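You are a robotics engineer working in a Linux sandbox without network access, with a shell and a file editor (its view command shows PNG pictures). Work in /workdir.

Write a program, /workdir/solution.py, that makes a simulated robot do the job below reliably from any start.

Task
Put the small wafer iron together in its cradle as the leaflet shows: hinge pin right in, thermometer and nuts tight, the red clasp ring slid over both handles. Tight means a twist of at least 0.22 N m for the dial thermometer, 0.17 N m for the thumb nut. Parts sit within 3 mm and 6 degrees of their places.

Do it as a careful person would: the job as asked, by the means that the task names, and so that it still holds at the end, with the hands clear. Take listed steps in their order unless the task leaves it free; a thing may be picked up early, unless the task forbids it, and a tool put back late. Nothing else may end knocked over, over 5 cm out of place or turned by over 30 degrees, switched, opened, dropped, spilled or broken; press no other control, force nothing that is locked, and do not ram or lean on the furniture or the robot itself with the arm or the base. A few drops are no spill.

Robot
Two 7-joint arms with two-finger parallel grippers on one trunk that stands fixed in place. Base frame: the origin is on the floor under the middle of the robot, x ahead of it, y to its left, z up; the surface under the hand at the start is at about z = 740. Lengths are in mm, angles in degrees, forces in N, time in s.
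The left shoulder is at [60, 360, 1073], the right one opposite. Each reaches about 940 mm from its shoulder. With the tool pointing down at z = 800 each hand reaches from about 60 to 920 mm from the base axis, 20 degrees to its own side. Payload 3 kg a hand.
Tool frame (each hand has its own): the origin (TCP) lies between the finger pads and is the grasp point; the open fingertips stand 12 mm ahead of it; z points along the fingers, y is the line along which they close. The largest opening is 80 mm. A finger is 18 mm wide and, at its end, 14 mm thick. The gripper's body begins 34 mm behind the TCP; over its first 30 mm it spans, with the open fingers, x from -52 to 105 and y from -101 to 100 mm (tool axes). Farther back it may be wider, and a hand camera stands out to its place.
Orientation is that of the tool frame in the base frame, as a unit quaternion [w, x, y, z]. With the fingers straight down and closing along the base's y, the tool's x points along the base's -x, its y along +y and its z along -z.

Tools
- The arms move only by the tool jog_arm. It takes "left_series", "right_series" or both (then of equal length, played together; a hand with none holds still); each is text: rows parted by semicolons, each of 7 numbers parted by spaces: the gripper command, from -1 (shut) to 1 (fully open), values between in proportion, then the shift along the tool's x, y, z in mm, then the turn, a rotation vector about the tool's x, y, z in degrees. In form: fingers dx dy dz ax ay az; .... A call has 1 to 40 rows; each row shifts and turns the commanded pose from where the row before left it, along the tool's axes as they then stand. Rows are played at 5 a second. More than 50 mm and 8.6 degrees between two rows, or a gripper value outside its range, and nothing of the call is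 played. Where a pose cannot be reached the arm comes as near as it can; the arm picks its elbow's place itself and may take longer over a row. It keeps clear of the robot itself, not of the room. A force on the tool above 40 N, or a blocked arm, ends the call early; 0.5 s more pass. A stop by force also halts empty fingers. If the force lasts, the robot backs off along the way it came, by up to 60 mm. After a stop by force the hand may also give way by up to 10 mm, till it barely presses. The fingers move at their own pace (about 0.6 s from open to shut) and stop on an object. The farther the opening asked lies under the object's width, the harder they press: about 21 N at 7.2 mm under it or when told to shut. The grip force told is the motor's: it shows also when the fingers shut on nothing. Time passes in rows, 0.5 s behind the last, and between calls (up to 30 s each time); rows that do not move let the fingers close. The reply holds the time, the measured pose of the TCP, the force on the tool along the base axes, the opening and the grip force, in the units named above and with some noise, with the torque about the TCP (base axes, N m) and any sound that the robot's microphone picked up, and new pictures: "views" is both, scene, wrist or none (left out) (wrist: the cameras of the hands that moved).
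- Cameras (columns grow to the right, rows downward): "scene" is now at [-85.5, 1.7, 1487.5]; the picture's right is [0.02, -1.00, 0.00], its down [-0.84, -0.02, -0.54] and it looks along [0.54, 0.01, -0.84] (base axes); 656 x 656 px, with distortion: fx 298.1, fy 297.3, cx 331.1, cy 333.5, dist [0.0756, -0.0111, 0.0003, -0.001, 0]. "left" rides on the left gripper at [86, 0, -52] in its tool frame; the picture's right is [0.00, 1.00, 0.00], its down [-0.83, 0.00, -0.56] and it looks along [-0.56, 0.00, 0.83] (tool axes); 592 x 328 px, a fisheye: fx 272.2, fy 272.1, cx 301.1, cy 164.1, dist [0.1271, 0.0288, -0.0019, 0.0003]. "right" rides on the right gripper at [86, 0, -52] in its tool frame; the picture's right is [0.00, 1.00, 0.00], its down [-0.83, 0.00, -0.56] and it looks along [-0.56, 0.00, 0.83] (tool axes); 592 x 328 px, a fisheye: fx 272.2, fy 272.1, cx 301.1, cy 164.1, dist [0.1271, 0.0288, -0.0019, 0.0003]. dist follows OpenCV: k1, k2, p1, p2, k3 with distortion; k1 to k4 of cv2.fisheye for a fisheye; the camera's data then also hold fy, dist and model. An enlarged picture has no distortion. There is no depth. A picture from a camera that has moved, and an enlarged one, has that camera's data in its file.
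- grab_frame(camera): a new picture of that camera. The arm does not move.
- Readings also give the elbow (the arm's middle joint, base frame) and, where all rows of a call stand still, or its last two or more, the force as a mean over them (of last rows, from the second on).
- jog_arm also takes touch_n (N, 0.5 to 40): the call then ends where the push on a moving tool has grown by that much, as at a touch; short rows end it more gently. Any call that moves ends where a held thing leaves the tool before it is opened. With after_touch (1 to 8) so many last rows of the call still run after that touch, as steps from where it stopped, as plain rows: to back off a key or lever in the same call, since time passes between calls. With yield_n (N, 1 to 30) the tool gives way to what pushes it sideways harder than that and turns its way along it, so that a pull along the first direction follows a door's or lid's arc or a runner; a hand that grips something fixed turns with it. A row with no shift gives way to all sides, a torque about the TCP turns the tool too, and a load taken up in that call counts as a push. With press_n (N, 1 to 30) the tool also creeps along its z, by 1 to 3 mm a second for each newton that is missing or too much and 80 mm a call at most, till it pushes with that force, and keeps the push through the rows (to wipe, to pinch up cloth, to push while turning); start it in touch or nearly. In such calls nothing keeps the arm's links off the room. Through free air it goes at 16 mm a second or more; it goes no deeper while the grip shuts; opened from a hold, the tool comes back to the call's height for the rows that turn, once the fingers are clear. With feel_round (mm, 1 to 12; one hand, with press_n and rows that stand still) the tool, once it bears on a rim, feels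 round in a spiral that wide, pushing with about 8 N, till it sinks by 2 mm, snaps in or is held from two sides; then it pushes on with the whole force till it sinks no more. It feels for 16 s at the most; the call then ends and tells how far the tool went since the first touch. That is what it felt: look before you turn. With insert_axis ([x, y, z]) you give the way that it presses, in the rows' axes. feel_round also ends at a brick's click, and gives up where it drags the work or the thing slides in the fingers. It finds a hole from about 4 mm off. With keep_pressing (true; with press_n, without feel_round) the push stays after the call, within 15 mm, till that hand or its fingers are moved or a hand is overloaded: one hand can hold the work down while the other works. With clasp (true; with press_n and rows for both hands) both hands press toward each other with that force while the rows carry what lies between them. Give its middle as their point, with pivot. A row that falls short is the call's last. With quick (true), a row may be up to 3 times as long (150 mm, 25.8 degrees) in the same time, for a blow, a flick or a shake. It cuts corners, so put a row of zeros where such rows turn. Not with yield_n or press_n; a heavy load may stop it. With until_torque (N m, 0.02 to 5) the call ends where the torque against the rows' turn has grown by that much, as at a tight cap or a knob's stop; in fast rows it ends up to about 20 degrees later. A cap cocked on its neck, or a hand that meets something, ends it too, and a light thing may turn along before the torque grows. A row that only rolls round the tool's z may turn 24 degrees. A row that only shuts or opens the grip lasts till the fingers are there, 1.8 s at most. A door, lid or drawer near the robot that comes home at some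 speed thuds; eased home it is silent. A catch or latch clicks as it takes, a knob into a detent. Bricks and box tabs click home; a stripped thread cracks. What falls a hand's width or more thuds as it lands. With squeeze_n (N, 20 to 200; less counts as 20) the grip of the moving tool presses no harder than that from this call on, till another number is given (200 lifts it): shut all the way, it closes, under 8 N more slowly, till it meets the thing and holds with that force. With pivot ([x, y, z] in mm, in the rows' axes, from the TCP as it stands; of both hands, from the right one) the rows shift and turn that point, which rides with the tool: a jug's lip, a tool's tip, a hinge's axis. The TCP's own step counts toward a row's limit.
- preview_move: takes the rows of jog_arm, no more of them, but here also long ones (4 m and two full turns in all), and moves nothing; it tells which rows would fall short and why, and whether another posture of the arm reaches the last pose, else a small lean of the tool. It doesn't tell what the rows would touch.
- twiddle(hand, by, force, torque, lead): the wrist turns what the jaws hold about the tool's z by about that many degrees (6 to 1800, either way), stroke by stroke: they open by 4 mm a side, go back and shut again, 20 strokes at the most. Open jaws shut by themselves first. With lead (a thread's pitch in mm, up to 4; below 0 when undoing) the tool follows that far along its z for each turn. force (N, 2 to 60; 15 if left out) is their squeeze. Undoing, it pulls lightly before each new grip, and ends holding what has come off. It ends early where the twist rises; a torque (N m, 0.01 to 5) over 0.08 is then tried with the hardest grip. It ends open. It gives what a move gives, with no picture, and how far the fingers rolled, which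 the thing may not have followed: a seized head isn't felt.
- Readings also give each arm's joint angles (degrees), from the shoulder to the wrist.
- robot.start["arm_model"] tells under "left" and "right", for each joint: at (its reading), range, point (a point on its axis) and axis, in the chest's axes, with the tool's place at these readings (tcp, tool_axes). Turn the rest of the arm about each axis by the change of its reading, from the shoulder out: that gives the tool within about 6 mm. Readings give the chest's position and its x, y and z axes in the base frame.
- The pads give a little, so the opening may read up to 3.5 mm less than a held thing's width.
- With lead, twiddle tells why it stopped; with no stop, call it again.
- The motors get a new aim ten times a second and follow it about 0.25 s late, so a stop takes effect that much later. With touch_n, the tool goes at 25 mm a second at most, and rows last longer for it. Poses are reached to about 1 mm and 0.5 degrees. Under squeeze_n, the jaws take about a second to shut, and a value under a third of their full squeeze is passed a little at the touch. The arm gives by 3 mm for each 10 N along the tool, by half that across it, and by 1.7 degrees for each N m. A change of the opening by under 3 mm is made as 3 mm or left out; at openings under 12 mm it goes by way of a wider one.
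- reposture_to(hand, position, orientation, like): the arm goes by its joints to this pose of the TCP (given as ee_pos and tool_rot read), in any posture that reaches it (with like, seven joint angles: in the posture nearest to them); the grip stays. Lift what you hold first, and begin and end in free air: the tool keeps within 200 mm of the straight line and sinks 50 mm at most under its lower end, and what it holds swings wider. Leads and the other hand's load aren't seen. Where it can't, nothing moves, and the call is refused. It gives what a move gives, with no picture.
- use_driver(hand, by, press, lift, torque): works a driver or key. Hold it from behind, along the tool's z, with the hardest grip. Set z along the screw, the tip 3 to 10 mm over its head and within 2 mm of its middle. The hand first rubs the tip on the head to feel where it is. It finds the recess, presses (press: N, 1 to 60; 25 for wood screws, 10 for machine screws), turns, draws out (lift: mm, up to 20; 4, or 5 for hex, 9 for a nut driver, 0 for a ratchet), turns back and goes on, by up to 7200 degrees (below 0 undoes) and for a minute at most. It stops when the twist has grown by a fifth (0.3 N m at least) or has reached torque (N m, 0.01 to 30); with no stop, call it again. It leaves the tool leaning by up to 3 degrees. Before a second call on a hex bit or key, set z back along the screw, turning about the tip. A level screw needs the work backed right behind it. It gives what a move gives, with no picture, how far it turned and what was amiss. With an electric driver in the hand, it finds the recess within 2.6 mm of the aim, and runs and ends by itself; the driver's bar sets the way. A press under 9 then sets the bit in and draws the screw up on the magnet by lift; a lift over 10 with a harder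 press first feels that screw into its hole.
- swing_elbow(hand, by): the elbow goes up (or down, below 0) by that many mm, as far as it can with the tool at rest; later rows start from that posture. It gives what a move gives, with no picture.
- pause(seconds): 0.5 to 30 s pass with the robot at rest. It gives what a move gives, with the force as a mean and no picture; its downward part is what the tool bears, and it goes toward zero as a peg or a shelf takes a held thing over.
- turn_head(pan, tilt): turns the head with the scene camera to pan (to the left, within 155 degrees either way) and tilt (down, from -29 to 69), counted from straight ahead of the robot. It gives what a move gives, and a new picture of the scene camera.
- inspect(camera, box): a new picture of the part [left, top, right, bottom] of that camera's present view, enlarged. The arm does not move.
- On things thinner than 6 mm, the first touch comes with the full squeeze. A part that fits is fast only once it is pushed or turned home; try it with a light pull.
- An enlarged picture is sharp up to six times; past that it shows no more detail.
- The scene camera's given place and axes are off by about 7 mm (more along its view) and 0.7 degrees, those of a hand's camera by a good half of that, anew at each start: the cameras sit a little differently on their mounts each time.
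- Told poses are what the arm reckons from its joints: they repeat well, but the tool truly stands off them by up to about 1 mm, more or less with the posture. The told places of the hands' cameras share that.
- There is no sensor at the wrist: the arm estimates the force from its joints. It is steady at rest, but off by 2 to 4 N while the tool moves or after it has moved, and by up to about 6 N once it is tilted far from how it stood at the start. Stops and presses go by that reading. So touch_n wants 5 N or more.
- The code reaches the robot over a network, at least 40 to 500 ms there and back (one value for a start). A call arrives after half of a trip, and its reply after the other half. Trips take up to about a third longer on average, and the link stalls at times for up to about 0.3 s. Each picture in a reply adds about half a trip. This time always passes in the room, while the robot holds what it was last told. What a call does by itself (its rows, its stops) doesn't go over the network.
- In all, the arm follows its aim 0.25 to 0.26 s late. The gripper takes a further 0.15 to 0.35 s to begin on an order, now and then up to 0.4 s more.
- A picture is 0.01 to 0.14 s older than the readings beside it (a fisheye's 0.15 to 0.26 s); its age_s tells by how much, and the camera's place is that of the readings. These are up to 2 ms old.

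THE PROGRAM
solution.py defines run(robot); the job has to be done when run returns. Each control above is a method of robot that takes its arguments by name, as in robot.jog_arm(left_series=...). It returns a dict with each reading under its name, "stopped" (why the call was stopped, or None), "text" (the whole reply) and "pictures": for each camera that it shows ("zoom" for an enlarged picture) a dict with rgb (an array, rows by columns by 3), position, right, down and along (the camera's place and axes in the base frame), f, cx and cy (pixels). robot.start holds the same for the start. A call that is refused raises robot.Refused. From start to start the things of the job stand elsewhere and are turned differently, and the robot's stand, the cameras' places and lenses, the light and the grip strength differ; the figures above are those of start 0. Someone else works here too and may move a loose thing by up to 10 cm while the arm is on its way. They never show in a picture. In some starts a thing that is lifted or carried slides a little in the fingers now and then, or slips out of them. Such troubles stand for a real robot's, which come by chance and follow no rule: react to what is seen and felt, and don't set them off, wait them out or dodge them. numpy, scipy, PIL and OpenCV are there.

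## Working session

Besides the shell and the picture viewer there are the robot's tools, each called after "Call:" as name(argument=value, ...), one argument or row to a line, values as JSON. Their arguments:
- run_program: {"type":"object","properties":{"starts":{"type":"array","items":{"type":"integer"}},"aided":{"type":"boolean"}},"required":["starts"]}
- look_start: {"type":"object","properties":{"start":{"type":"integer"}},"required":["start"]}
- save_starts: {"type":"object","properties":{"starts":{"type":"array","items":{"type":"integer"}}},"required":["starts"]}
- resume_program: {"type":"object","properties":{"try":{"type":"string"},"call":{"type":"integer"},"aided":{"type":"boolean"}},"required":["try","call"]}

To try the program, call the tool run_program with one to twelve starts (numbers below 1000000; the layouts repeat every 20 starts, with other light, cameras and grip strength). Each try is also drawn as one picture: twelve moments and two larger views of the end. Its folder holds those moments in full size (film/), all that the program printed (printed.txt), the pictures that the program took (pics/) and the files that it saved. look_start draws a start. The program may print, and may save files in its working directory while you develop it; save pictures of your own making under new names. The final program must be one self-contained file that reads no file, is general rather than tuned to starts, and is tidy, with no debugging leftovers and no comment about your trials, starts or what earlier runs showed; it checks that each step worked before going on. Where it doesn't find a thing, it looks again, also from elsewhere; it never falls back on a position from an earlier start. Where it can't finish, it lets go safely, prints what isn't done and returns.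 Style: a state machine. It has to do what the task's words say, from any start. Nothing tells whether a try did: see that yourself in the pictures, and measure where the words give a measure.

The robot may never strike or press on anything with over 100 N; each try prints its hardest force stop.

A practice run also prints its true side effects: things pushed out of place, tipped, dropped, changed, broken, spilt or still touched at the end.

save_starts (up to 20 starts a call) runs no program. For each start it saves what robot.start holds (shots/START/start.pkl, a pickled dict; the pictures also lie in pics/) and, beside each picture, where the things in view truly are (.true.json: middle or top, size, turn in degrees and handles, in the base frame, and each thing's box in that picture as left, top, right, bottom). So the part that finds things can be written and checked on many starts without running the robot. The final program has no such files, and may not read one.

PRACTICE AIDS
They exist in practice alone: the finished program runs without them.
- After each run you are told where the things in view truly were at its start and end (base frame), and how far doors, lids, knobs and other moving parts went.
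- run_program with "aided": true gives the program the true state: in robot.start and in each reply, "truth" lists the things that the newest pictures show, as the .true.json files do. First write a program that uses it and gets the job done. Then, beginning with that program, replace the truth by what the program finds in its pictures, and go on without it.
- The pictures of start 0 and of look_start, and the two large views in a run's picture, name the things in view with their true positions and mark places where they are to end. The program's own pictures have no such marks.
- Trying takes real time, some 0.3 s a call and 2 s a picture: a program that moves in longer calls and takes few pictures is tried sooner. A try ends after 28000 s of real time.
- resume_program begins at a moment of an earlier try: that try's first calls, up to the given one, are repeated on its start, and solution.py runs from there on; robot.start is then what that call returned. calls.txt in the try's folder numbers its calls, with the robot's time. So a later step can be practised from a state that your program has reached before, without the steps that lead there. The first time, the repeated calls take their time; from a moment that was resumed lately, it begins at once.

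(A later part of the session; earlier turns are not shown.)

```bash
cd /workdir && dev/build.sh && awk 'length>120' solution.py | wc -l && cat src/10_geometry.py src/20_shapes.py src/30_models.py
```

```text
0
"""Puts the small wafer iron together in its cradle, in the order of its leaflet.

Every part has a model of its edges and colours. The head camera finds the parts roughly and the hand cameras
measure them, on the table, in the fingers and on the iron. A state machine (class Job) fetches one part after
the other, feels it home, screws it tight where the leaflet asks for that, and looks whether it sits right.
Lengths are in mm and angles in degrees; poses are 4 x 4 matrices, in the base frame unless said otherwise.
"""
import collections
import contextlib
import functools
import itertools

import cv2
import numpy as np
from scipy.spatial import KDTree
from scipy.spatial.transform import Rotation

TABLE = 740.0
UP = np.array([0.0, 0.0, 1.0])
inv = np.linalg.inv
norm = np.linalg.norm


# ---------------------------------------------------------------- geometry

def unit(v):
    v = np.asarray(v, float)
    return v / np.maximum(norm(v, axis=-1, keepdims=True), 1e-12)


def pose(shift=(0, 0, 0), turn=(0, 0, 0)):
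    """A 4 x 4 pose from a shift and a rotation vector in degrees."""
    T = np.eye(4)
    T[:3, :3] = Rotation.from_rotvec(np.radians(turn)).as_matrix()
    T[:3, 3] = shift
    return T


def frame(origin, x, z):
    """The pose at origin whose z axis is z and whose x axis lies nearest to x."""
    T = pose(origin)
    z = unit(z)
    y = unit(np.cross(z, x))
    T[:3, :3] = np.column_stack([np.cross(y, z), y, z])
    return T


def apply(T, points):
    return np.asarray(points, float) @ T[:3, :3].T + T[:3, 3]


def placed(T, origin):
    """T's orientation at another origin."""
    T = T.copy()
    T[:3, 3] = origin
    return T


def shifted(T, shift):
    return placed(T, T[:3, 3] + shift)


def raised(T, by):
    return shifted(T, by * UP)


def above(T, other):
    """T, raised if need be to the other pose's level."""
    return raised(T, max(0, other[2, 3] - T[2, 3]))


def nudged(T, twist):
    """T shifted and turned about its own origin, both along the parent's axes."""
    return placed(pose(turn=twist[3:]) @ T, T[:3, 3] + twist[:3])


def rotation_of(T):
    return np.degrees(Rotation.from_matrix(T[:3, :3]).as_rotvec())


def angle_between(a, b):
    return np.degrees(np.arccos(np.clip(unit(a) @ unit(b), -1, 1)))


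def bearing(v):
    return np.degrees(np.arctan2(v[1], v[0]))


def heading(degrees):
    return np.array([np.cos(np.radians(degrees)), np.sin(np.radians(degrees)), 0.0])


def wrap(degrees):
    return (degrees + 180) % 360 - 180


def hand_pose(origin, yaw=0.0, lean=0.0):
    """Fingers down. At yaw 0 the camera is on the robot's side; a positive lean lifts it."""
    return pose(origin, (0, 0, yaw)) @ pose(turn=(0, 180 + lean, 0))


def yaw_of(T):
    """A tool's orientation is a yaw and a swing, the tilt that follows it."""
    return np.degrees(np.arctan2(-T[1, 0] - T[0, 1], T[1, 1] - T[0, 0]))


def swing_of(T):
    return rotation_of(inv(hand_pose((0, 0, 0), yaw_of(T))) @ T)


# ---------------------------------------------------------------- shapes

class Shape:
    """Points along a thing's edges, each with its tangent and the normals of the two faces that
    meet there, and the convex solids (as half spaces) that the thing is made of."""

    def __init__(self, points, tangents, faces, creases, solids=()):
        self.points, self.tangents, self.faces, self.creases = points, tangents, faces, creases
        self.solids = list(solids)

    def __add__(self, other):
        return Shape(np.concatenate([self.points, other.points]),
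                     np.concatenate([self.tangents, other.tangents]),
                     np.concatenate([self.faces, other.faces]),
                     np.concatenate([self.creases, other.creases]), self.solids + other.solids)

    def at(self, T):
        R, shift = T[:3, :3], T[:3, 3]
        return Shape(apply(T, self.points), self.tangents @ R.T, self.faces @ R.T, self.creases,
                     [(n @ R.T, d + n @ R.T @ shift) for n, d in self.solids])

    def __radd__(self, zero):
        return self

    def around(self, point, distance):
        """The same solids with only those edges that lie within distance of point."""
        kept = norm(self.points - point, axis=1) < distance
        return Shape(self.points[kept], self.tangents[kept], self.faces[kept], self.creases[kept], self.solids)

    def unseen(self):
        """The same solids, which hide what is behind them, with no edges of their own."""
        return self.around(0, 0)

    def bare(self):
        """The same edges with no solids, so that those inside holes show."""
        return Shape(self.points, self.tangents, self.faces, self.creases)

    def hides(self, points, eye):
        hidden = np.zeros(len(points), bool)
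        for normals, offsets in self.solids:
            outside = points @ normals.T - offsets + 0.15
            rate = (eye - points) @ normals.T
            crossing = -outside / np.where(abs(rate) < 1e-9, 1e-9, rate)
            hidden |= (np.where(rate <= -1e-9, crossing, 0).max(1, initial=0)
                       < np.where(rate > -1e-9, crossing, 1).min(1, initial=1))
        return hidden

    def visible(self, eye, creases=True):
        """Indices of the edge points that show from eye as an outline or, if asked for, a crease."""
        facing = np.einsum('nkj,nj->nk', self.faces, eye - self.points) > 0
        index = np.flatnonzero((facing[:, 0] != facing[:, 1]) | (facing.all(1) & self.creases & creases))
        return index[~self.hides(self.points[index], eye)]


def loft(rings, pitch, creases=()):
    """A convex solid through level rings of corners, sampled about every pitch mm."""
    V = np.array(rings, float)
    W = np.roll(V, -1, 1)
    side = unit(np.cross(W[:-1] - V[:-1] + W[1:] - V[1:], V[1:] - V[:-1]))
    cap = np.broadcast_to(UP, V[:1].shape)
    layers = np.concatenate([-cap, side, cap])
    edges = []
    for k, i in np.ndindex(V.shape[:2]):
        edges.append((V[k, i], W[k, i], layers[k, i], layers[k + 1, i], k in creases))
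        if k + 1 < len(V):
            edges.append((V[k, i], V[k + 1, i], side[k, i - 1], side[k, i], False))
    samples = []
    for a, b, first, second, crease in edges:
        count = max(1, round(norm(b - a) / pitch))
        samples += [(a + (b - a) * (j + 0.5) / count, unit(b - a), (first, second), crease)
                    for j in range(count)]
    normals = np.concatenate([side.reshape(-1, 3), [-UP, UP]])
    offsets = np.r_[(side * V[:-1]).sum(2).ravel(), -V[0, 0, 2], V[-1, 0, 2]]
    return Shape(*map(np.array, zip(*samples)), [(normals, offsets)])


def circle(radius, z, count):
    a = np.arange(count) * 2 * np.pi / count
    return np.column_stack([radius * np.cos(a), radius * np.sin(a), np.full(count, z)])


def lathe(profile, pitch, creases=()):
    """A turned solid from (radius, z) pairs."""
    count = int(np.clip(2 * np.pi * max(r for r, _ in profile) / pitch, 16, 96))
    swell = 1 / np.cos(np.pi / count)
    return loft([circle(r * swell, z, count) for r, z in profile], pitch, creases)


def prism(outline, z0, z1, pitch, creases=()):
    return loft([[(x, y, z) for x, y in outline] for z in (z0, z1)], pitch, creases)


def box(x0, x1, y0, y1, z0, z1, pitch=3.0, creases=()):
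    return prism([(x0, y0), (x1, y0), (x1, y1), (x0, y1)], z0, z1, pitch, creases)


def rounded(x0, x1, half, r):
    corners = [(x1 - r, r - half), (x1 - r, half - r), (x0 + r, half - r), (x0 + r, r - half)]
    return [corner + r * heading(90 * (k - 1) + a)[:2]
            for k, corner in enumerate(corners) for a in (0, 30, 60, 90)]


def marks(corners, pitch, facing=1):
    """A closed line that shows on a level face, such as the mouth of a hole."""
    corners = np.array(corners, float)
    samples = [(a + (b - a) * (j + 0.5) / count, unit(b - a))
               for a, b in zip(corners, np.roll(corners, -1, 0))
               for count in [round(norm(b - a) / pitch)] for j in range(count)]
    return Shape(*map(np.array, zip(*samples)), np.tile(facing * UP, (len(samples), 2, 1)),
                 np.ones(len(samples), bool))


def rim(radius, z, facing=1, count=24):
    return marks(circle(radius / np.cos(np.pi / count), z, count), 2 * np.pi * radius / count, facing)


# ---------------------------------------------------------------- the things of the job

def spins(step):
    return [pose(turn=(0, 0, a)) for a in range(0, 360, step)]


def either_way_up(twins, height):
    return twins + [pose((0, 0, height), (180, 0, 0)) @ twin for twin in twins]


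class Part:
    """A kind of thing: its convex pieces with their colours, the edges that show on it, the turns with which
    it can rest on the table, and its twins, the poses that map it onto itself. Upright walls mirror the wood,
    so the shape that shows as painted may be less than the pieces, and more pieces may show when it has toppled."""

    def __init__(self, name, pieces, edges=None, painted=None, toppled=None, hull=(), rests=((0, 0, 0),),
                 twins=(np.eye(4),)):
        self.name, self.pieces, self.toppled, self.twins = name, pieces, toppled, twins
        self.round = len(twins) > 4
        self.rests = [pose(turn=turn) for turn in rests]
        whole = sum(shape for shape, _ in pieces)
        self.edges, self.painted = edges or whole, painted or whole
        self.solid = (whole + edges if edges else whole).unseen()
        self.colours = ' '.join(sorted({colour for _, colour in pieces}))
        self.cloud = np.concatenate([self.edges.points, *hull])
        self.low, self.high = self.cloud.min(0), self.cloud.max(0)
        self.centre = (self.low + self.high) / 2
        self.radius = norm(self.cloud - self.centre, axis=1).max()
        self.small = self.radius < 30

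    def middle(self, T):
        return apply(T, self.centre)

    def foot(self, T):
        return apply(T, self.cloud)[:, 2].min()

    def lying(self, orientation, spot):
        """The pose with that orientation in which the part lies on spot."""
        T = shifted(orientation, spot - self.middle(orientation))
        return raised(T, spot[2] - self.foot(T))

    def showing(self, T):
        return self.toppled if self.toppled and T[2, 2] < 0.8 else self.pieces

    def hulls(self, T):
        return [apply(T, shape.points) for shape, _ in self.showing(T)]


# The iron's frame has its origin under the middle of the lower half, x along the handles, z up.
# The plate's frame lies the same way under the plate. All other parts have z along their hole or shaft.
CRADLE_HEIGHT = 24.7
BOARD_HEIGHT = 8.0
HINGE = np.array([-94.0, 0.0, 19.9])
STUDS = (145.0, 205.0)


def tongue(half, z0, z1):
    return prism([(234, -half), (259, -half), (265.6, -5.2), (265.6, 5.2), (259, half), (234, half)], z0, z1, 2.5)


def cradle_block(z0, z1):
    return box(-82, 80, -82, 82, z0, z1) + box(80, 203, -30.5, 30.5, z0, z1)


def cradle():
    shape = cradle_block(-CRADLE_HEIGHT, 0)
    for a in (45, 135, 225, 315):
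        shape += box(72, 83, -15, 15, 0, 9).at(pose(turn=(0, 0, a)))
    return shape + box(163, 193, 14.5, 26, 0, 8) + box(163, 193, -26, -14.5, 0, 8)


def lower_half():
    def black(floor):
        lug = lathe([(7.9, 14), (8.9, 15), (8.9, 21.1), (7.9, 22.1)], 2)
        sleeve = loft([[(x, y, z) for x, y in rounded(119.5 + i, 234.5 - i, 14 - i, 3.2 - i)]
                       for i, z in [(2.5, 0), (0.7, 0.7), (0, max(floor, 2.5)), (0, 10.2), (0.7, 12), (2.5, 12.7)]
                       if z >= floor], 4)
        return [lathe([(71.6, max(floor, 2.5)), (71.6, 12.6)], 4.5, creases=[1]), sleeve,
                box(-104.3, -66, -22, 22, floor / 2, 7, 2.5), tongue(7.4, max(floor, 3.1), 11.2),
                lug.at(pose(HINGE, (90, 0, 0))), lug.at(pose(HINGE, (-90, 0, 0)))]

    bar = box(66, 120, -11, 11, 6, 9.5)
    return Part('lower half', [(bar, 'pale')] + [(shape, 'black') for shape in black(0)],
                sum(black(0)) + bar + rim(66.8, 12.6, count=48) + cradle().unseen(), sum(black(8)) + bar,
                hull=[cradle().points])


def upper_plate():
    knuckle = lathe([(7, -13), (8, -12), (8, 12), (7, 13)], 2).at(pose((-94, 0, 8.5), (90, 0, 0)))
    black = [lathe([(71.2, 1), (71.2, 11), (69.7, 12.5)], 4.5), box(-87, -66, -12.2, 12.2, 5.5, 12.4, 2.5), knuckle]
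    stud = lathe([(2.9, 12.3), (2.9, 35), (2.9, 49.5), (1.8, 50.9)], 2, creases=[1, 3])
    pale = [box(70, 234.4, -11, 11, 11.8, 12.3), tongue(7.9, 11.8, 12.3),
            lathe([(11.1, 12.5), (11.1, 31.6), (9.1, 33.7)], 2, creases=[0, 1]),
            lathe([(2.9, 33.7), (2.9, 44), (1.8, 45.5)], 2, creases=[2]), *[stud.at(pose((x, 0, 0))) for x in STUDS]]
    return Part('upper plate', [(shape, 'black') for shape in black] + [(shape, 'pale') for shape in pale],
                hull=[circle(66, 0, 48), circle(50, 12.5, 24), circle(30, 12.5, 16)])


def hinge_pin():
    shaft, point = lathe([(2.45, 17.9), (2.45, 65.8)], 4), lathe([(2.45, 65.8), (1, 69.9)], 0.4)
    head = lathe([(6.9, 0), (7.85, 1), (7.85, 16.9), (6.9, 17.9)], 2, creases=[0])
    return Part('hinge pin', [(shaft + point, 'pale'), (head, 'brass')], rests=[(0, 90, 0), (0, 96, 0)],
                twins=spins(15))


def heat_cover():
    sheet, hub = lathe([(68.2, 2.5), (68.2, 4)], 5), lathe([(16.2, 8.4), (16.2, 20.8)], 2.5)
    mouth = lathe([(16.2, 8.4), (16.2, 22.4)], 2.5, creases=[1]).bare() + rim(11.45, 22.4, count=32)
    return Part('heat cover', [(sheet, 'pale'), (hub, 'pale')], sheet + hub.unseen() + mouth,
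                hull=[circle(16, 0, 24), circle(33, 4, 16), circle(50, 4, 24)], rests=[(0, 0, 0), (0, 25, 0)],
                twins=spins(15))


def thermometer():
    head = lathe([(19.5, 11), (21.4, 13), (21.5, 22.3), (20.2, 24)], 2.5, creases=[0, 3])
    boss, face = lathe([(15.2, 0.5), (15.2, 11)], 2.5, creases=[0]), lathe([(21, 21.3), (20.3, 24)], 2.5)
    return Part('thermometer', [(face, 'pale')], head + boss + rim(18.35, 24, count=40) + rim(3.2, 0, -1),
                toppled=[(head, 'pale'), (boss, 'pale')], hull=[circle(15, 0, 32)],
                rests=[(0, a, 0) for a in (0, 64, 90, 180)], twins=spins(15))


def spacer():
    body = lathe([(7.8, 0), (8.4, 0.6), (8.4, 9.4), (7.8, 10)], 1.5, creases=[0, 3])
    return Part('spacer', [(body, 'pale')], body.bare() + rim(3.55, 9) + rim(3.55, 1, -1),
                rests=[(0, 0, 0), (0, 90, 0)], twins=either_way_up(spins(15), 10))


def handle_grip():
    outline = rounded(-53.5, 53.5, 14.8, 8.2)
    holes = sum(rim(3.6, 12.5).at(pose((x, 0, 0))) for x in (-30, 30))
    edges = prism(outline, 0.6, 13.4, 3, creases=[1]).bare() + holes + prism(outline, 0.6, 9, 50).unseen()
    return Part('handle grip', [(prism(outline, 9, 13.4, 3), 'black')], edges, hull=[circle(14, 0, 8)],
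                twins=spins(180))


def thumb_nut():
    """Its thread takes only from below, where the hole is countersunk."""
    body = lathe([(10.4, 0), (11.3, 1.4), (11.3, 10.6), (10.4, 12)], 1.8, creases=[0, 3])
    return Part('thumb nut', [(body, 'brass')], body.bare() + rim(3.2, 12) + rim(4.1, 0, -1) + rim(3.3, 0.9, -1),
                rests=[(0, 0, 0), (0, 90, 0)], twins=spins(15))


def clasp_ring():
    walls = [box(-13.3, 13.3, -11.7, -8.9, -6.65, 6.65), box(-13.3, -10.85, -8.9, 8.9, -6.65, 6.65)]
    mouth = marks([(x, y, 6.65) for x, y in rounded(-10.85, 10.85, 8.9, 0.1)], 1.5)
    outside = box(-13.3, 13.3, -11.7, 11.7, -6.65, 6.65, 1.5, creases=[0, 1]).bare()
    return Part('clasp ring', [(wall.at(T), 'red') for wall in walls for T in spins(180)],
                outside + mouth + mouth.at(pose(turn=(180, 0, 0))),
                rests=[(0, 0, 0), (0, 90, 0), (90, 0, 0)], twins=either_way_up(spins(180), 0))


def parts_board():
    top = [(x, y, BOARD_HEIGHT) for x in range(-102, 105, 6) for y in range(-72, 75, 6)]
    return Part('parts board', [(box(-105, 105, -75, 75, 0, BOARD_HEIGHT, 4), 'brown')], hull=[top],
                twins=spins(180))


def leaflet():
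    """Its frame lies under the middle of the lower edge, with x to the back."""
    slope = pose(turn=(0, 27, 0))
    face = apply(slope, [(0, y, z) for y in range(-210, 211, 12) for z in range(0, 297, 12)])
    stand = [(x, y, z) for x in range(0, 200, 12) for y in (-210, 210) for z in range(0, min(2 * x, 265) + 1, 12)]
    return Part('leaflet', [(box(0, 2, -210, 210, 0, 297, 8).at(slope), 'pale')], hull=[face, stand])


LOWER, PLATE, PIN, COVER, DIAL = lower_half(), upper_plate(), hinge_pin(), heat_cover(), thermometer()
SPACER, GRIP, NUT, RING = spacer(), handle_grip(), thumb_nut(), clasp_ring()
BOARD, LEAFLET = parts_board(), leaflet()
```

```bash
cd /workdir && cat src/40_views.py src/50_arm.py
```

```text
# ---------------------------------------------------------------- pictures

def log_tones(rgb, floor):
    """Lightness, warmth and redness of a picture."""
    red, green, blue = cv2.split(np.log(cv2.GaussianBlur(rgb.astype(np.float32), (0, 0), 0.8) + floor))
    return cv2.merge([(red + green + blue) / 3, red - blue, red - green])


def wood_tone(rgb):
    """The tone of the table top, which fills much of the picture."""
    tones = log_tones(rgb, 8)[::4, ::4].reshape(-1, 3)
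    tones = tones[tones[:, 1] > 0.75 * np.percentile(tones[:, 1], 90)]
    return np.median(tones[tones[:, 0] > np.percentile(tones[:, 0], 30)], 0)


def disc(radius):
    return cv2.getStructuringElement(cv2.MORPH_ELLIPSE, (2 * round(radius) + 1,) * 2)


class View:
    """An enlarged picture and the pose of the camera that took it."""

    def __init__(self, picture, camera, wood, tool=None, focus=1.0):
        self.rgb = picture['rgb']
        self.f = picture['f'] * focus
        self.centre = np.array([picture['cx'], picture['cy']])
        self.camera, self.tool = camera, tool
        self.eye = camera[:3, 3]
        self.tones = log_tones(self.rgb, 30) * np.float32([1, 1.5, 1.5])
        light, warmth, redness = cv2.split(log_tones(self.rgb, 8) - wood)
        red = (redness > 0.45) & (redness > 0.7 * warmth)
        self.masks = dict(black=(light < -0.75) & (warmth < -0.17), pale=(light >= -0.75) & (warmth < -0.27),
                          brass=(warmth > 0.38) & ~red, red=red,
                          brown=(light < -0.42) & (abs(warmth) < 0.2) & (redness > 0.03 + 0.3 * warmth))

    def mask(self, colours):
        return np.any([self.masks[colour] for colour in colours.split()], 0)

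    def pixels(self, points, to_camera):
        q = apply(to_camera, points)
        return q[..., :2] / np.maximum(q[..., 2:], 1.0) * self.f + self.centre

    def project(self, points):
        return self.pixels(points, inv(self.camera))

    def inside(self, pixels, margin=4):
        return ((pixels > margin) & (pixels < len(self.rgb) - 1 - margin)).all(-1)

    def shows(self, part, T, blocked=None):
        """The share of the part that lies within the picture and not where it is blocked."""
        pixels = self.project(apply(T, part.cloud))
        columns, rows = np.int32(pixels[self.inside(pixels)]).T
        return (len(rows) - (0 if blocked is None else blocked[rows, columns].sum())) / len(pixels)

    def on_level(self, pixel, z):
        ray = self.camera[:3, :3] @ np.r_[(pixel - self.centre) / self.f, 1]
        return self.eye + ray * (z - self.eye[2]) / ray[2]

    def scale_at(self, point):
        return self.f / max(apply(inv(self.camera), point)[2], 1.0)

    def covered(self, clouds, margin):
        """Where the hulls of the point clouds show, widened by margin pixels."""
        mask = np.zeros(self.rgb.shape[:2], np.uint8)
        for cloud in clouds:
            cloud = cloud[apply(inv(self.camera), cloud)[:, 2] > 20]
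            if len(cloud):
                cv2.fillConvexPoly(mask, cv2.convexHull(np.int32(self.project(cloud))), 1)
        return cv2.dilate(mask, disc(margin)) > 0

    def outline(self, shape, to_camera, creases=True):
        """The shape's visible edge points: indices, pixels, outward normals and pixels per mm."""
        index = shape.visible(inv(to_camera)[:3, 3], creases)
        index = index[self.inside(self.pixels(shape.points[index], to_camera))]
        points = shape.points[index]
        pixels = self.pixels(points, to_camera)
        normals = unit(self.pixels(points + 0.1 * shape.tangents[index], to_camera) - pixels)[:, ::-1] * [1, -1]
        outward = self.pixels(points + 0.1 * shape.faces[index].sum(1), to_camera) - pixels
        normals[(normals * outward).sum(1) < 0] *= -1
        return index, pixels, normals, self.f / apply(to_camera, points)[:, 2]

    @staticmethod
    def profiles(image, pixels, normals, steps):
        """The image along each normal, smoothed across it."""
        total = 0
        for aside in (-2, 0, 2):
            xy = (pixels + aside * normals[:, ::-1] * [1, -1])[:, None] + normals[:, None] * steps[:, None]
            total = total + cv2.remap(image, xy.astype(np.float32), None, cv2.INTER_LINEAR,
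                                      borderMode=cv2.BORDER_REPLICATE)
        return total / 3

    def edges_near(self, pixels, normals, reach, colours=None):
        """Offset to the likeliest edge along each normal within reach pixels, and its clarity.
        With colours, an edge is where these colours end."""
        steps = np.arange(-int(reach) - 2, int(reach) + 2.1, 0.5)
        if colours:
            mask = cv2.GaussianBlur(self.mask(colours).astype(np.float32), (0, 0), 1.2)
            profile = self.profiles(mask, pixels, normals, steps)
            slope = np.maximum(profile[:, :-4] - profile[:, 4:], 0) / 4
        else:
            profile = self.profiles(self.tones, pixels, normals, steps)
            slope = norm(profile[:, 4:] - profile[:, :-4], axis=2)
        before, here, after = slope[:, :-2], slope[:, 1:-1], slope[:, 2:]
        steps = steps[3:-3]
        merit = (here >= before) * (here > after) * np.sqrt(here) * np.exp(-1.4 * (steps / reach) ** 2)
        best = np.arange(len(pixels)), merit.argmax(1)
        a, b, c = before[best], here[best], after[best]
        offset = steps[best[1]] + 0.25 * np.clip((a - c) / np.minimum(a - 2 * b + c, -1e-9), -2, 2)
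        return offset, np.clip((b - 0.025) / 0.08, 0, 1) * (merit[best] > 0)


def adjust(part, views, to_camera, spread, reach, screens=None):
    """Finds the parameters, each expected within its spread of zero, with which
    to_camera(parameters, view) lays the part on the views: first on the borders of its colours,
    from reach mm away, then on all edges. screens are solids that hide some of it, in its frame at zero.
    Gives the parameters with the share of the outline that fits."""
    spread = np.maximum(spread, 1e-4)
    x = np.zeros(len(spread))
    toppled = part.showing(views[0].camera @ to_camera(x, views[0])) is part.toppled
    while reach > 0.45:
        shape = part.edges if reach < 2 or toppled else part.painted
        gaps, weights, slopes, blur = [], [], [], []
        for view in views:
            T = to_camera(x, view)
            scene = shape + screens.at(inv(T) @ to_camera(0 * x, view)) if screens else shape
            index, pixels, normals, scale = view.outline(scene, T, creases=reach < 2)
            if len(index) == 0:
                continue
            offset, clarity = view.edges_near(pixels, normals, max(3, reach * np.median(scale)),
                                              part.colours if reach >= 2 else None)
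            moved = [view.pixels(shape.points[index], to_camera(x + step, view)) - pixels
                     for step in 0.01 * np.eye(len(x))]
            slopes.append(np.einsum('knj,nj->nk', moved, normals) * 100 / scale[:, None])
            gaps.append(offset / scale)
            weights.append(clarity)
            blur.append(np.maximum(0.3, 1 / scale))
        if not gaps:
            return x, 0.0
        gaps, weights, slopes, blur = map(np.concatenate, (gaps, weights, slopes, blur))
        step = np.zeros(len(x))
        for _ in range(6):
            miss = gaps - slopes @ step
            trust = weights / (1 + (miss / np.maximum(0.3 * reach, 0.5 * blur)) ** 2) / (2 * blur) ** 2
            step = np.linalg.solve(slopes.T @ (slopes * trust[:, None]) + np.diag(spread ** -2),
                                   slopes.T @ (trust * gaps) - x / spread ** 2)
        x += step
        reach *= 0.75
    return x, float(np.mean(weights / (1 + ((gaps - slopes @ step) / blur) ** 4)))


def refine(part, views, guess, spread, reach=5.0, screens=None):
    """The pose near guess that fits the views, and how well it does. screens are in the base frame.
    The arm's readings err a little, so the views may be shifted a little against each other."""
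    def to_camera(x, view):
        slack = np.r_[0, 0, 0, x[6:]].reshape(-1, 3)
        return inv(view.camera) @ shifted(nudged(guess, x[:6]), slack[views.index(view)] - slack.mean(0))

    x, match = adjust(part, views, to_camera, np.r_[spread, [0.3] * 3 * len(views[1:])], reach,
                      screens and screens.unseen().at(inv(guess)))
    return nudged(guess, x[:6]), match


def examine(part, views, guess, screens):
    """Like refine, for a loose part. A small one may also lie on another side, or lean on something."""
    spread = [8, 8, 5, 12, 12, 12] if part.radius < 40 else [8, 8, 3, 3, 3, 8]
    fits = [refine(part, views, guess, spread, reach, screens) for reach in (8, 4, 1.9)]
    if part.small:
        middle = part.middle(max(fits, key=lambda fit: fit[1])[0])
        ways = [way for rest in part.rests for way in ways_to_lie(part, rest)[::2]]
        ways += [pose(turn=tilt * heading(a)) @ guess for tilt in (25, 50) for a in range(0, 360, 45)]
        fits += [refine(part, views, shifted(way, middle - part.middle(way)), spread, 4, screens) for way in ways]
    fits.sort(key=lambda fit: -fit[1])
    finalists = [T for T, _ in fits[:3]]
    if part is NUT:     # its two faces differ in the mouth of the hole alone
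        finalists.append(finalists[0] @ pose(2 * NUT.centre, (180, 0, 0)))
    return max(fits[:1] + [refine(part, views, T, spread, 1.9, screens) for T in finalists], key=lambda fit: fit[1])


def fit_camera(views, iron):
    """The hand camera's mount and focal scale, and the iron's pose, from views of the lower half."""
    def to_camera(x, view):
        slack = x[13:].reshape(-1, 3)[views.index(view)]
        camera = shifted(view.tool, slack) @ MOUNT @ pose(x[6:9], x[9:12])
        return np.diag([1 + x[12] / 100] * 2 + [1, 1]) @ inv(camera) @ nudged(iron, x[:6])

    spread = [20, 20, 0.7, 0.1, 0.1, 4] + [4, 4, 7] + [0.4] * 3 + [0.7] + [0.3] * 3 * len(views)
    x, match = adjust(LOWER, views, to_camera, spread, 25)
    return MOUNT @ pose(x[6:9], x[9:12]), 1 + x[12] / 100, nudged(iron, x[:6]), match


def likeness(part, view, unknown, poses, play):
    """Shifts each pose over its level, by about play mm at most, till the part's colours overlap the view's
    best; pixels that are unknown do not count. Gives the best overlap and its pose."""
    middle = np.mean([part.middle(T) for T in poses], 0)
    half = 24 if part.radius < 100 else 56
    zoom = half / (1.2 * part.radius * view.scale_at(middle))
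    warp = np.column_stack([zoom * np.eye(2), 1.8 * half - zoom * view.project(middle)])

    def patch(mask):
        return cv2.warpAffine(np.float32(mask), warp, (int(3.6 * half),) * 2)

    def overlap(image, stencil):
        return cv2.matchTemplate(image, np.float32(stencil), cv2.TM_CCORR)

    colours = part.colours.split()
    known, seen = patch(~unknown), [patch(view.masks[colour] & ~unknown) for colour in colours]
    clutter = patch(view.mask('black pale ' + part.colours) & ~unknown)
    best = 0.0, poses[0]
    for T in poses:
        paint = np.zeros((2 * half, 2 * half), np.uint8)
        for shape, colour in part.showing(T):
            corners = (view.project(apply(T, shape.points)) - view.project(part.middle(T))) * zoom + half
            cv2.fillConvexPoly(paint, cv2.convexHull(np.int32(corners * 8)), 1 + colours.index(colour), shift=3)
        around = (cv2.dilate(paint, disc(4)) > 0) & (cv2.dilate(paint, disc(1)) == 0)
        hits = sum(overlap(image, paint == k + 1) for k, image in enumerate(seen))
        filled = hits / np.maximum(overlap(known, paint > 0), 0.5 * np.count_nonzero(paint))
        spilt = overlap(clutter, around) / np.maximum(overlap(known, around), 1)
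        start = zoom * view.project(part.middle(T)) + warp[:, 2] - half
        allowed = cv2.circle(np.zeros(filled.shape, np.uint8), np.int32(start.round()).tolist(),
                             round(play * half / 1.2 / part.radius), 1, -1)
        _, score, _, corner = cv2.minMaxLoc(filled * (1 - spilt) * allowed)
        if score > best[0]:
            pixel = (np.add(corner, half) - warp[:, 2]) / zoom
            best = score, shifted(T, view.on_level(pixel, part.middle(T)[2]) - part.middle(T))
    return best


def ways_to_lie(part, rest):
    """Orientations that cover how the part may lie on a level top with one of its rests."""
    span = 1 if part.round and abs(rest[2, 2]) > 0.99 else 360 if len(part.twins) in (1, 24) else 180
    return [pose(turn=(0, 0, yaw)) @ rest for yaw in range(0, span, 15 if part.radius < 70 else 4)]


def spot(part, view, unknown, level_at):
    """The places in the view where the part seems to lie, best first, each with its likeness."""
    scale = view.scale_at(view.on_level(view.centre, TABLE))
    shape, colour = max(part.pieces, key=lambda piece: np.prod(np.ptp(piece[0].points, axis=0) + 2))
    sides = np.sort(np.ptp(shape.points, axis=0))
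    mask = np.uint8(view.masks[colour] & ~unknown)
    if part.radius < 40:
        mask = cv2.morphologyEx(mask, cv2.MORPH_TOPHAT, np.ones((round(2.6 * part.radius * scale) | 1,) * 2))
    mask = cv2.morphologyEx(mask, cv2.MORPH_OPEN, disc(max(1, 0.8 * scale)))
    _, _, stats, centroids = cv2.connectedComponentsWithStats(mask)
    found = []
    for area, centroid in zip(stats[1:, 4], centroids[1:]):
        point = view.on_level(centroid, TABLE + 10)
        if 0.15 < area / view.scale_at(point) ** 2 / (sides[1] * sides[2]) < 3 and 150 < point[0] < 1100:
            level = level_at(point)
            seed = (shape.points.min(0) + shape.points.max(0)) / 2
            for rest in part.rests:
                poses = [part.lying(T, np.r_[0, 0, level]) for T in ways_to_lie(part, rest)]
                poses = [shifted(T, view.on_level(centroid, apply(T, seed)[2]) - apply(T, seed)) for T in poses]
                found.append(likeness(part, view, unknown, poses, 25))
    return sorted(found, key=lambda entry: -entry[0])


def track(part, view, centred, last, screens):
    """Like refine, for a half of the iron, which is mostly hidden. It may have slid and swung within its
    play round the pose centred, but is most likely where it was last."""
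    shape = screens.unseen() + part.edges.at(last)
    index, _, normals, scale = view.outline(shape, inv(view.camera))
    if len(index) < 20:
        return last, 0.0
    points, across = apply(inv(last), shape.points[index]), np.array([-0.6, 0.6]) * np.median(scale)

    def contrast(x, y, swing):
        T = centred @ pose(HINGE + (x, y, 0), (0, 0, np.degrees(swing / 300))) @ pose(-HINGE)
        moved = apply(T, points)
        sides = view.profiles(view.tones, view.project(moved), normals, across)
        likely = 1 - norm(moved - shape.points[index], axis=1).mean() / 150
        return np.minimum(norm(sides[:, 0] - sides[:, 1], axis=1), 0.25).mean() * likely, T

    most = 8 if part.name == LOWER.name else 16
    shifts = itertools.product(range(-3, 4), range(-4, 5), range(-most, most + 1))
    best = max(itertools.starmap(contrast, shifts), key=lambda entry: entry[0])[1]
    return refine(part, [view], best, [1, 1, 0.5, 0.1, 0.1, 0.3], 1.5, screens)


# ---------------------------------------------------------------- arms and cameras

class Trouble(Exception):
    """The step in hand did not work out; the state machine decides what follows."""


class Blocked(Trouble):
    """An arm did not get to the pose that it was sent to."""

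    def __init__(self, arm, goal, why):
        super().__init__(f'the {arm.side} arm did not get through: {why}')
        arm.mishaps.append(goal)
        arm.was_blocked = True


MOUNT = frame((86.4, 0, -52.1), (0, 1, 0), (-0.5622, 0, 0.827))
FLANGE = (0, 0, -207)


def camera_pose(picture):
    return frame(picture['position'], picture['right'], picture['along'])


def enlarge(robot, name, lens, camera, point, span):
    """An enlarged picture about span mm wide around point."""
    x, y, depth = apply(inv(camera), point)
    ends = np.array([[x - span / 2, y], [x + span / 2, y]]) / max(depth, 20)
    radius = norm(ends, axis=1, keepdims=True) + 1e-9
    bent = np.arctan(radius) if lens.get('model') == 'fisheye' else radius
    k1, k2 = lens.get('dist', (0, 0))[:2]
    ends *= bent * (1 + k1 * bent ** 2 + k2 * bent ** 4) / radius
    (left, v0), (right, v1) = ends * lens['f'] + [lens['cx'], lens['cy']]
    rows, columns = lens['rgb'].shape[:2]
    left = int(np.clip(left, 0, columns - 40))
    right = int(np.clip(right, left + 40, columns))
    middle = int(np.clip((v0 + v1) / 2, 8, rows - 8))
    return robot.inspect(camera=name, box=[left, middle - 8, right, middle + 8])['pictures']['zoom']


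class Head:
    """The scene camera, turned to the table."""

    def __init__(self, robot):
        self.robot = robot
        self.lens = robot.turn_head(pan=0, tilt=48)['pictures']['scene']
        self.correction, self.wood = np.eye(4), None

    def look(self, point, span):
        picture = enlarge(self.robot, 'scene', self.lens, camera_pose(self.lens), point, span)
        if self.wood is None:
            self.wood = wood_tone(picture['rgb'])
        return View(picture, self.correction @ camera_pose(picture), self.wood)

    def align(self, seen, iron):
        """Learns how the camera sits from the lower half, which seemed to be at seen and is at iron."""
        self.wood = None
        view = self.look(apply(seen, (80, 0, 0)), 560)
        guess = shifted(view.camera, (iron - seen)[:3, 3])
        twist, _ = adjust(LOWER, [view], lambda x, _: inv(nudged(guess, x)) @ iron, [9, 9, 9, 0.7, 0.7, 0.7], 14)
        self.correction = nudged(guess, twist) @ inv(view.camera)


class Arm:
    """One arm with its gripper and camera. It keeps track of the commanded pose, from which rows count."""

    def __init__(self, robot, side):
        self.robot, self.side = robot, side
        self.sign = 1 if side == 'left' else -1
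        self.shoulder = np.array([60.0, 360.0 * self.sign, 1073.0])
        self.lens = robot.start['pictures'][side]
        self.mount, self.focus, self.wood = MOUNT, 1.0, None
        self.home = hand_pose((300, 700 * self.sign, 1050))
        self.mishaps = []   # tool poses at which something has gone wrong
        self.was_blocked = False
        self.gripped = 0.0  # the width of what the fingers have shut on
        self.read(robot.start)
        self.aim, self.opening, self.easy = self.tcp, self.width, self.joints

    def read(self, reply):
        w, x, y, z = reply[self.side + '_tool_rot']
        self.tcp = pose(reply[self.side + '_ee_pos'], Rotation.from_quat([x, y, z, w]).as_rotvec(degrees=True))
        self.width, self.joints = reply[self.side + '_width'], list(reply[self.side + '_joint angles'])
        return reply

    def twist_at(self, T):
        """The yaw of T counted from the middle of the wrist's range, and that middle."""
        middle = bearing(T[:3, 3] - self.shoulder) - 45 * self.sign
        return wrap(yaw_of(T) - middle), middle

    def stretch(self, T):
        """How far the wrist has to be from the shoulder for the tool to stand at T."""
        flange = apply(T, FLANGE) - self.shoulder
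        along = flange @ T[:3, 2]
        return np.hypot(norm(flange - along * T[:3, 2]) - 88, along)

    def room(self, T):
        """How far the wrist is from the other arm's shoulder with the tool at T."""
        return norm(apply(T, FLANGE) - self.shoulder * (1, -1, 1))

    def reaches(self, T):
        return 195 < self.stretch(T) < 700 and abs(self.twist_at(T)[0]) < 148 and self.room(T) > 250

    def mishaps_near(self, T):
        return sum(max(0, 1 - norm(rotation_of(inv(other) @ T)) / 40) for other in self.mishaps
                   if norm((other - T)[:3, 3]) < 25)

    def unease(self, T):
        """What speaks against standing at T: a wrist near its end, a stretched arm, the other arm, mishaps."""
        return (abs(self.twist_at(T)[0]) / 100 + max(0, self.stretch(T) - 660) / 20
                + max(0, 330 - self.room(T)) / 25 + 2.5 * self.mishaps_near(T))

    def is_cramped(self):
        """The first and third joint can run toward their ends, against each other, when the upper arm is upright."""
        return self.was_blocked or max(abs(self.joints[0]), abs(self.joints[2])) > 115

    def unwind(self):
        """Takes an easy posture again, with the tool at home."""
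        x, y, z, w = Rotation.from_matrix(self.home[:3, :3]).as_quat().tolist()
        self.robot.reposture_to(hand=self.side, position=self.home[:3, 3].tolist(), orientation=[w, x, y, z],
                                like=self.easy)
        self.was_blocked = False
        self.rest()

    def way(self, start, goal, step, turn):
        """Poses from start to goal that keep the wrist within its range."""
        yaws = [sum(self.twist_at(T)) for T in (start, goal)]
        swings = [swing_of(T) for T in (start, goal)]
        shift = goal[:3, 3] - start[:3, 3]
        degrees = np.hypot(yaws[1] - yaws[0], norm(swings[1] - swings[0])) * 1.1
        count = int(np.ceil(max(norm(shift) / step, degrees / turn, 1)))
        return [hand_pose(start[:3, 3] + s * shift, yaws[0] + s * (yaws[1] - yaws[0]))
                @ pose(turn=swings[0] + s * (swings[1] - swings[0]))
                for s in np.arange(1, count + 1) / count]

    def way_through(self, goals, step, turn):
        return [T for start, goal in zip([self.aim, *goals], goals) for T in self.way(start, goal, step, turn)]

    def series(self, poses):
        """The rows that lead through the poses, as the argument of a call."""
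        steps = [inv(a) @ b for a, b in zip([self.aim] + poses, poses)]
        rows = [' '.join(f'{v:.4f}' for v in (self.opening / 40 - 1, *S[:3, 3], *rotation_of(S))) for S in steps]
        return {self.side + '_series': '; '.join(rows)}

    def can_follow(self, *goals):
        reply = self.robot.preview_move(**self.series(self.way_through(goals, 120, 24)[:40]))
        return 'every row is in reach' in reply['text']

    def play(self, poses, **options):
        """Runs through the poses. Gives why that was stopped, or None."""
        for first in range(0, len(poses), 40):
            part = poses[first:first + 40]
            reply = self.read(self.robot.jog_arm(**self.series(part), **options))
            stopped = reply['stopped'] or ('out of reach' if 'out of reach' in reply['text'] else None)
            self.aim = self.tcp if stopped or 'press_n' in options else part[-1]
            if stopped:
                return stopped
        return None

    def move(self, *goals, step=40.0, turn=8.0):
        """Moves through free air by way of the goals and settles at the last."""
        poses = self.way_through(goals, step, turn)
        stopped = self.play(poses + poses[-1:])
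        if not stopped and 2.5 < norm((self.tcp - self.aim)[:3, 3]) < 20:
            self.rest()
            stopped = self.play(self.way(self.aim, goals[-1], step, turn) + poses[-1:])
        self.aim = placed(self.aim, self.tcp[:3, 3])
        if self.width < 0.75 * self.gripped - 1 or stopped and 'left the tool' in stopped:
            self.gripped = 0.0
            raise Trouble('the part has slipped out of its hold')
        if stopped or norm((self.tcp - goals[-1])[:3, 3]) > 8:
            raise Blocked(self, goals[-1], stopped or 'it fell short')

    def feel(self, goal, force, step=1.5):
        """Creeps toward goal until a touch. Gives how many mm were left to go."""
        along = unit(goal[:3, 3] - self.aim[:3, 3])
        stopped = self.play(self.way(self.aim, goal, step, 2.0), touch_n=force)
        left = (goal[:3, 3] - self.tcp[:3, 3]) @ along
        if stopped and 'line' in stopped:
            self.aim = shifted(goal, -left * along)
        elif not stopped and left > 1.2:
            self.play([shifted(goal, -left * along)])
        return left

    def settle(self, goal, along):
        """Works off what friction leaves of the way to goal, across a direction."""
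        for _ in range(5):
            miss = self.tcp[:3, 3] - goal[:3, 3]
            if norm(np.cross(miss, along)) < 0.35:
                break
            self.aim = shifted(goal, 0.7 * (miss - (miss @ along) * along))
            self.play([shifted(goal, -2 * along), goal, goal])
        self.aim = goal

    def rest(self):
        """Waits a moment and goes on from where the tool then is."""
        self.read(self.robot.pause(seconds=0.5))
        self.aim = self.tcp

    def set_opening(self, width):
        self.opening = float(np.clip(width, 0, 80))
        self.play([self.aim])
        self.gripped = 0.0 if width else self.width

    def screw(self, turns, torque):
        """Screws down what is between the fingers. Gives the turns rolled and why that ended early, or None."""
        reply = self.read(self.robot.twiddle(hand=self.side, by=min(round(360 * turns), 1800), lead=1.0, torque=torque))
        self.aim, self.opening, self.gripped = self.tcp, self.width, 0.0
        return abs(reply['fingers rolled']) / 360, reply['stopped']

    def look(self, point, span):
        picture = enlarge(self.robot, self.side, self.lens, self.tcp @ self.mount, point, span)
        tool = placed(camera_pose(picture) @ inv(MOUNT), self.tcp[:3, 3])
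        if self.wood is None:
            self.wood = wood_tone(picture['rgb'])
        return View(picture, tool @ self.mount, self.wood, tool, self.focus)


def viewpoint(point, distance, yaw=0.0, slant=30.0, lean=0.0):
    """The tool pose from which the hand camera sees point at a distance, slant degrees off the tool's axis."""
    sight = MOUNT[:3, 3] + distance * np.array([-np.sin(np.radians(slant)), 0, np.cos(np.radians(slant))])
    return hand_pose(point, yaw, lean) @ pose(-sight)
```

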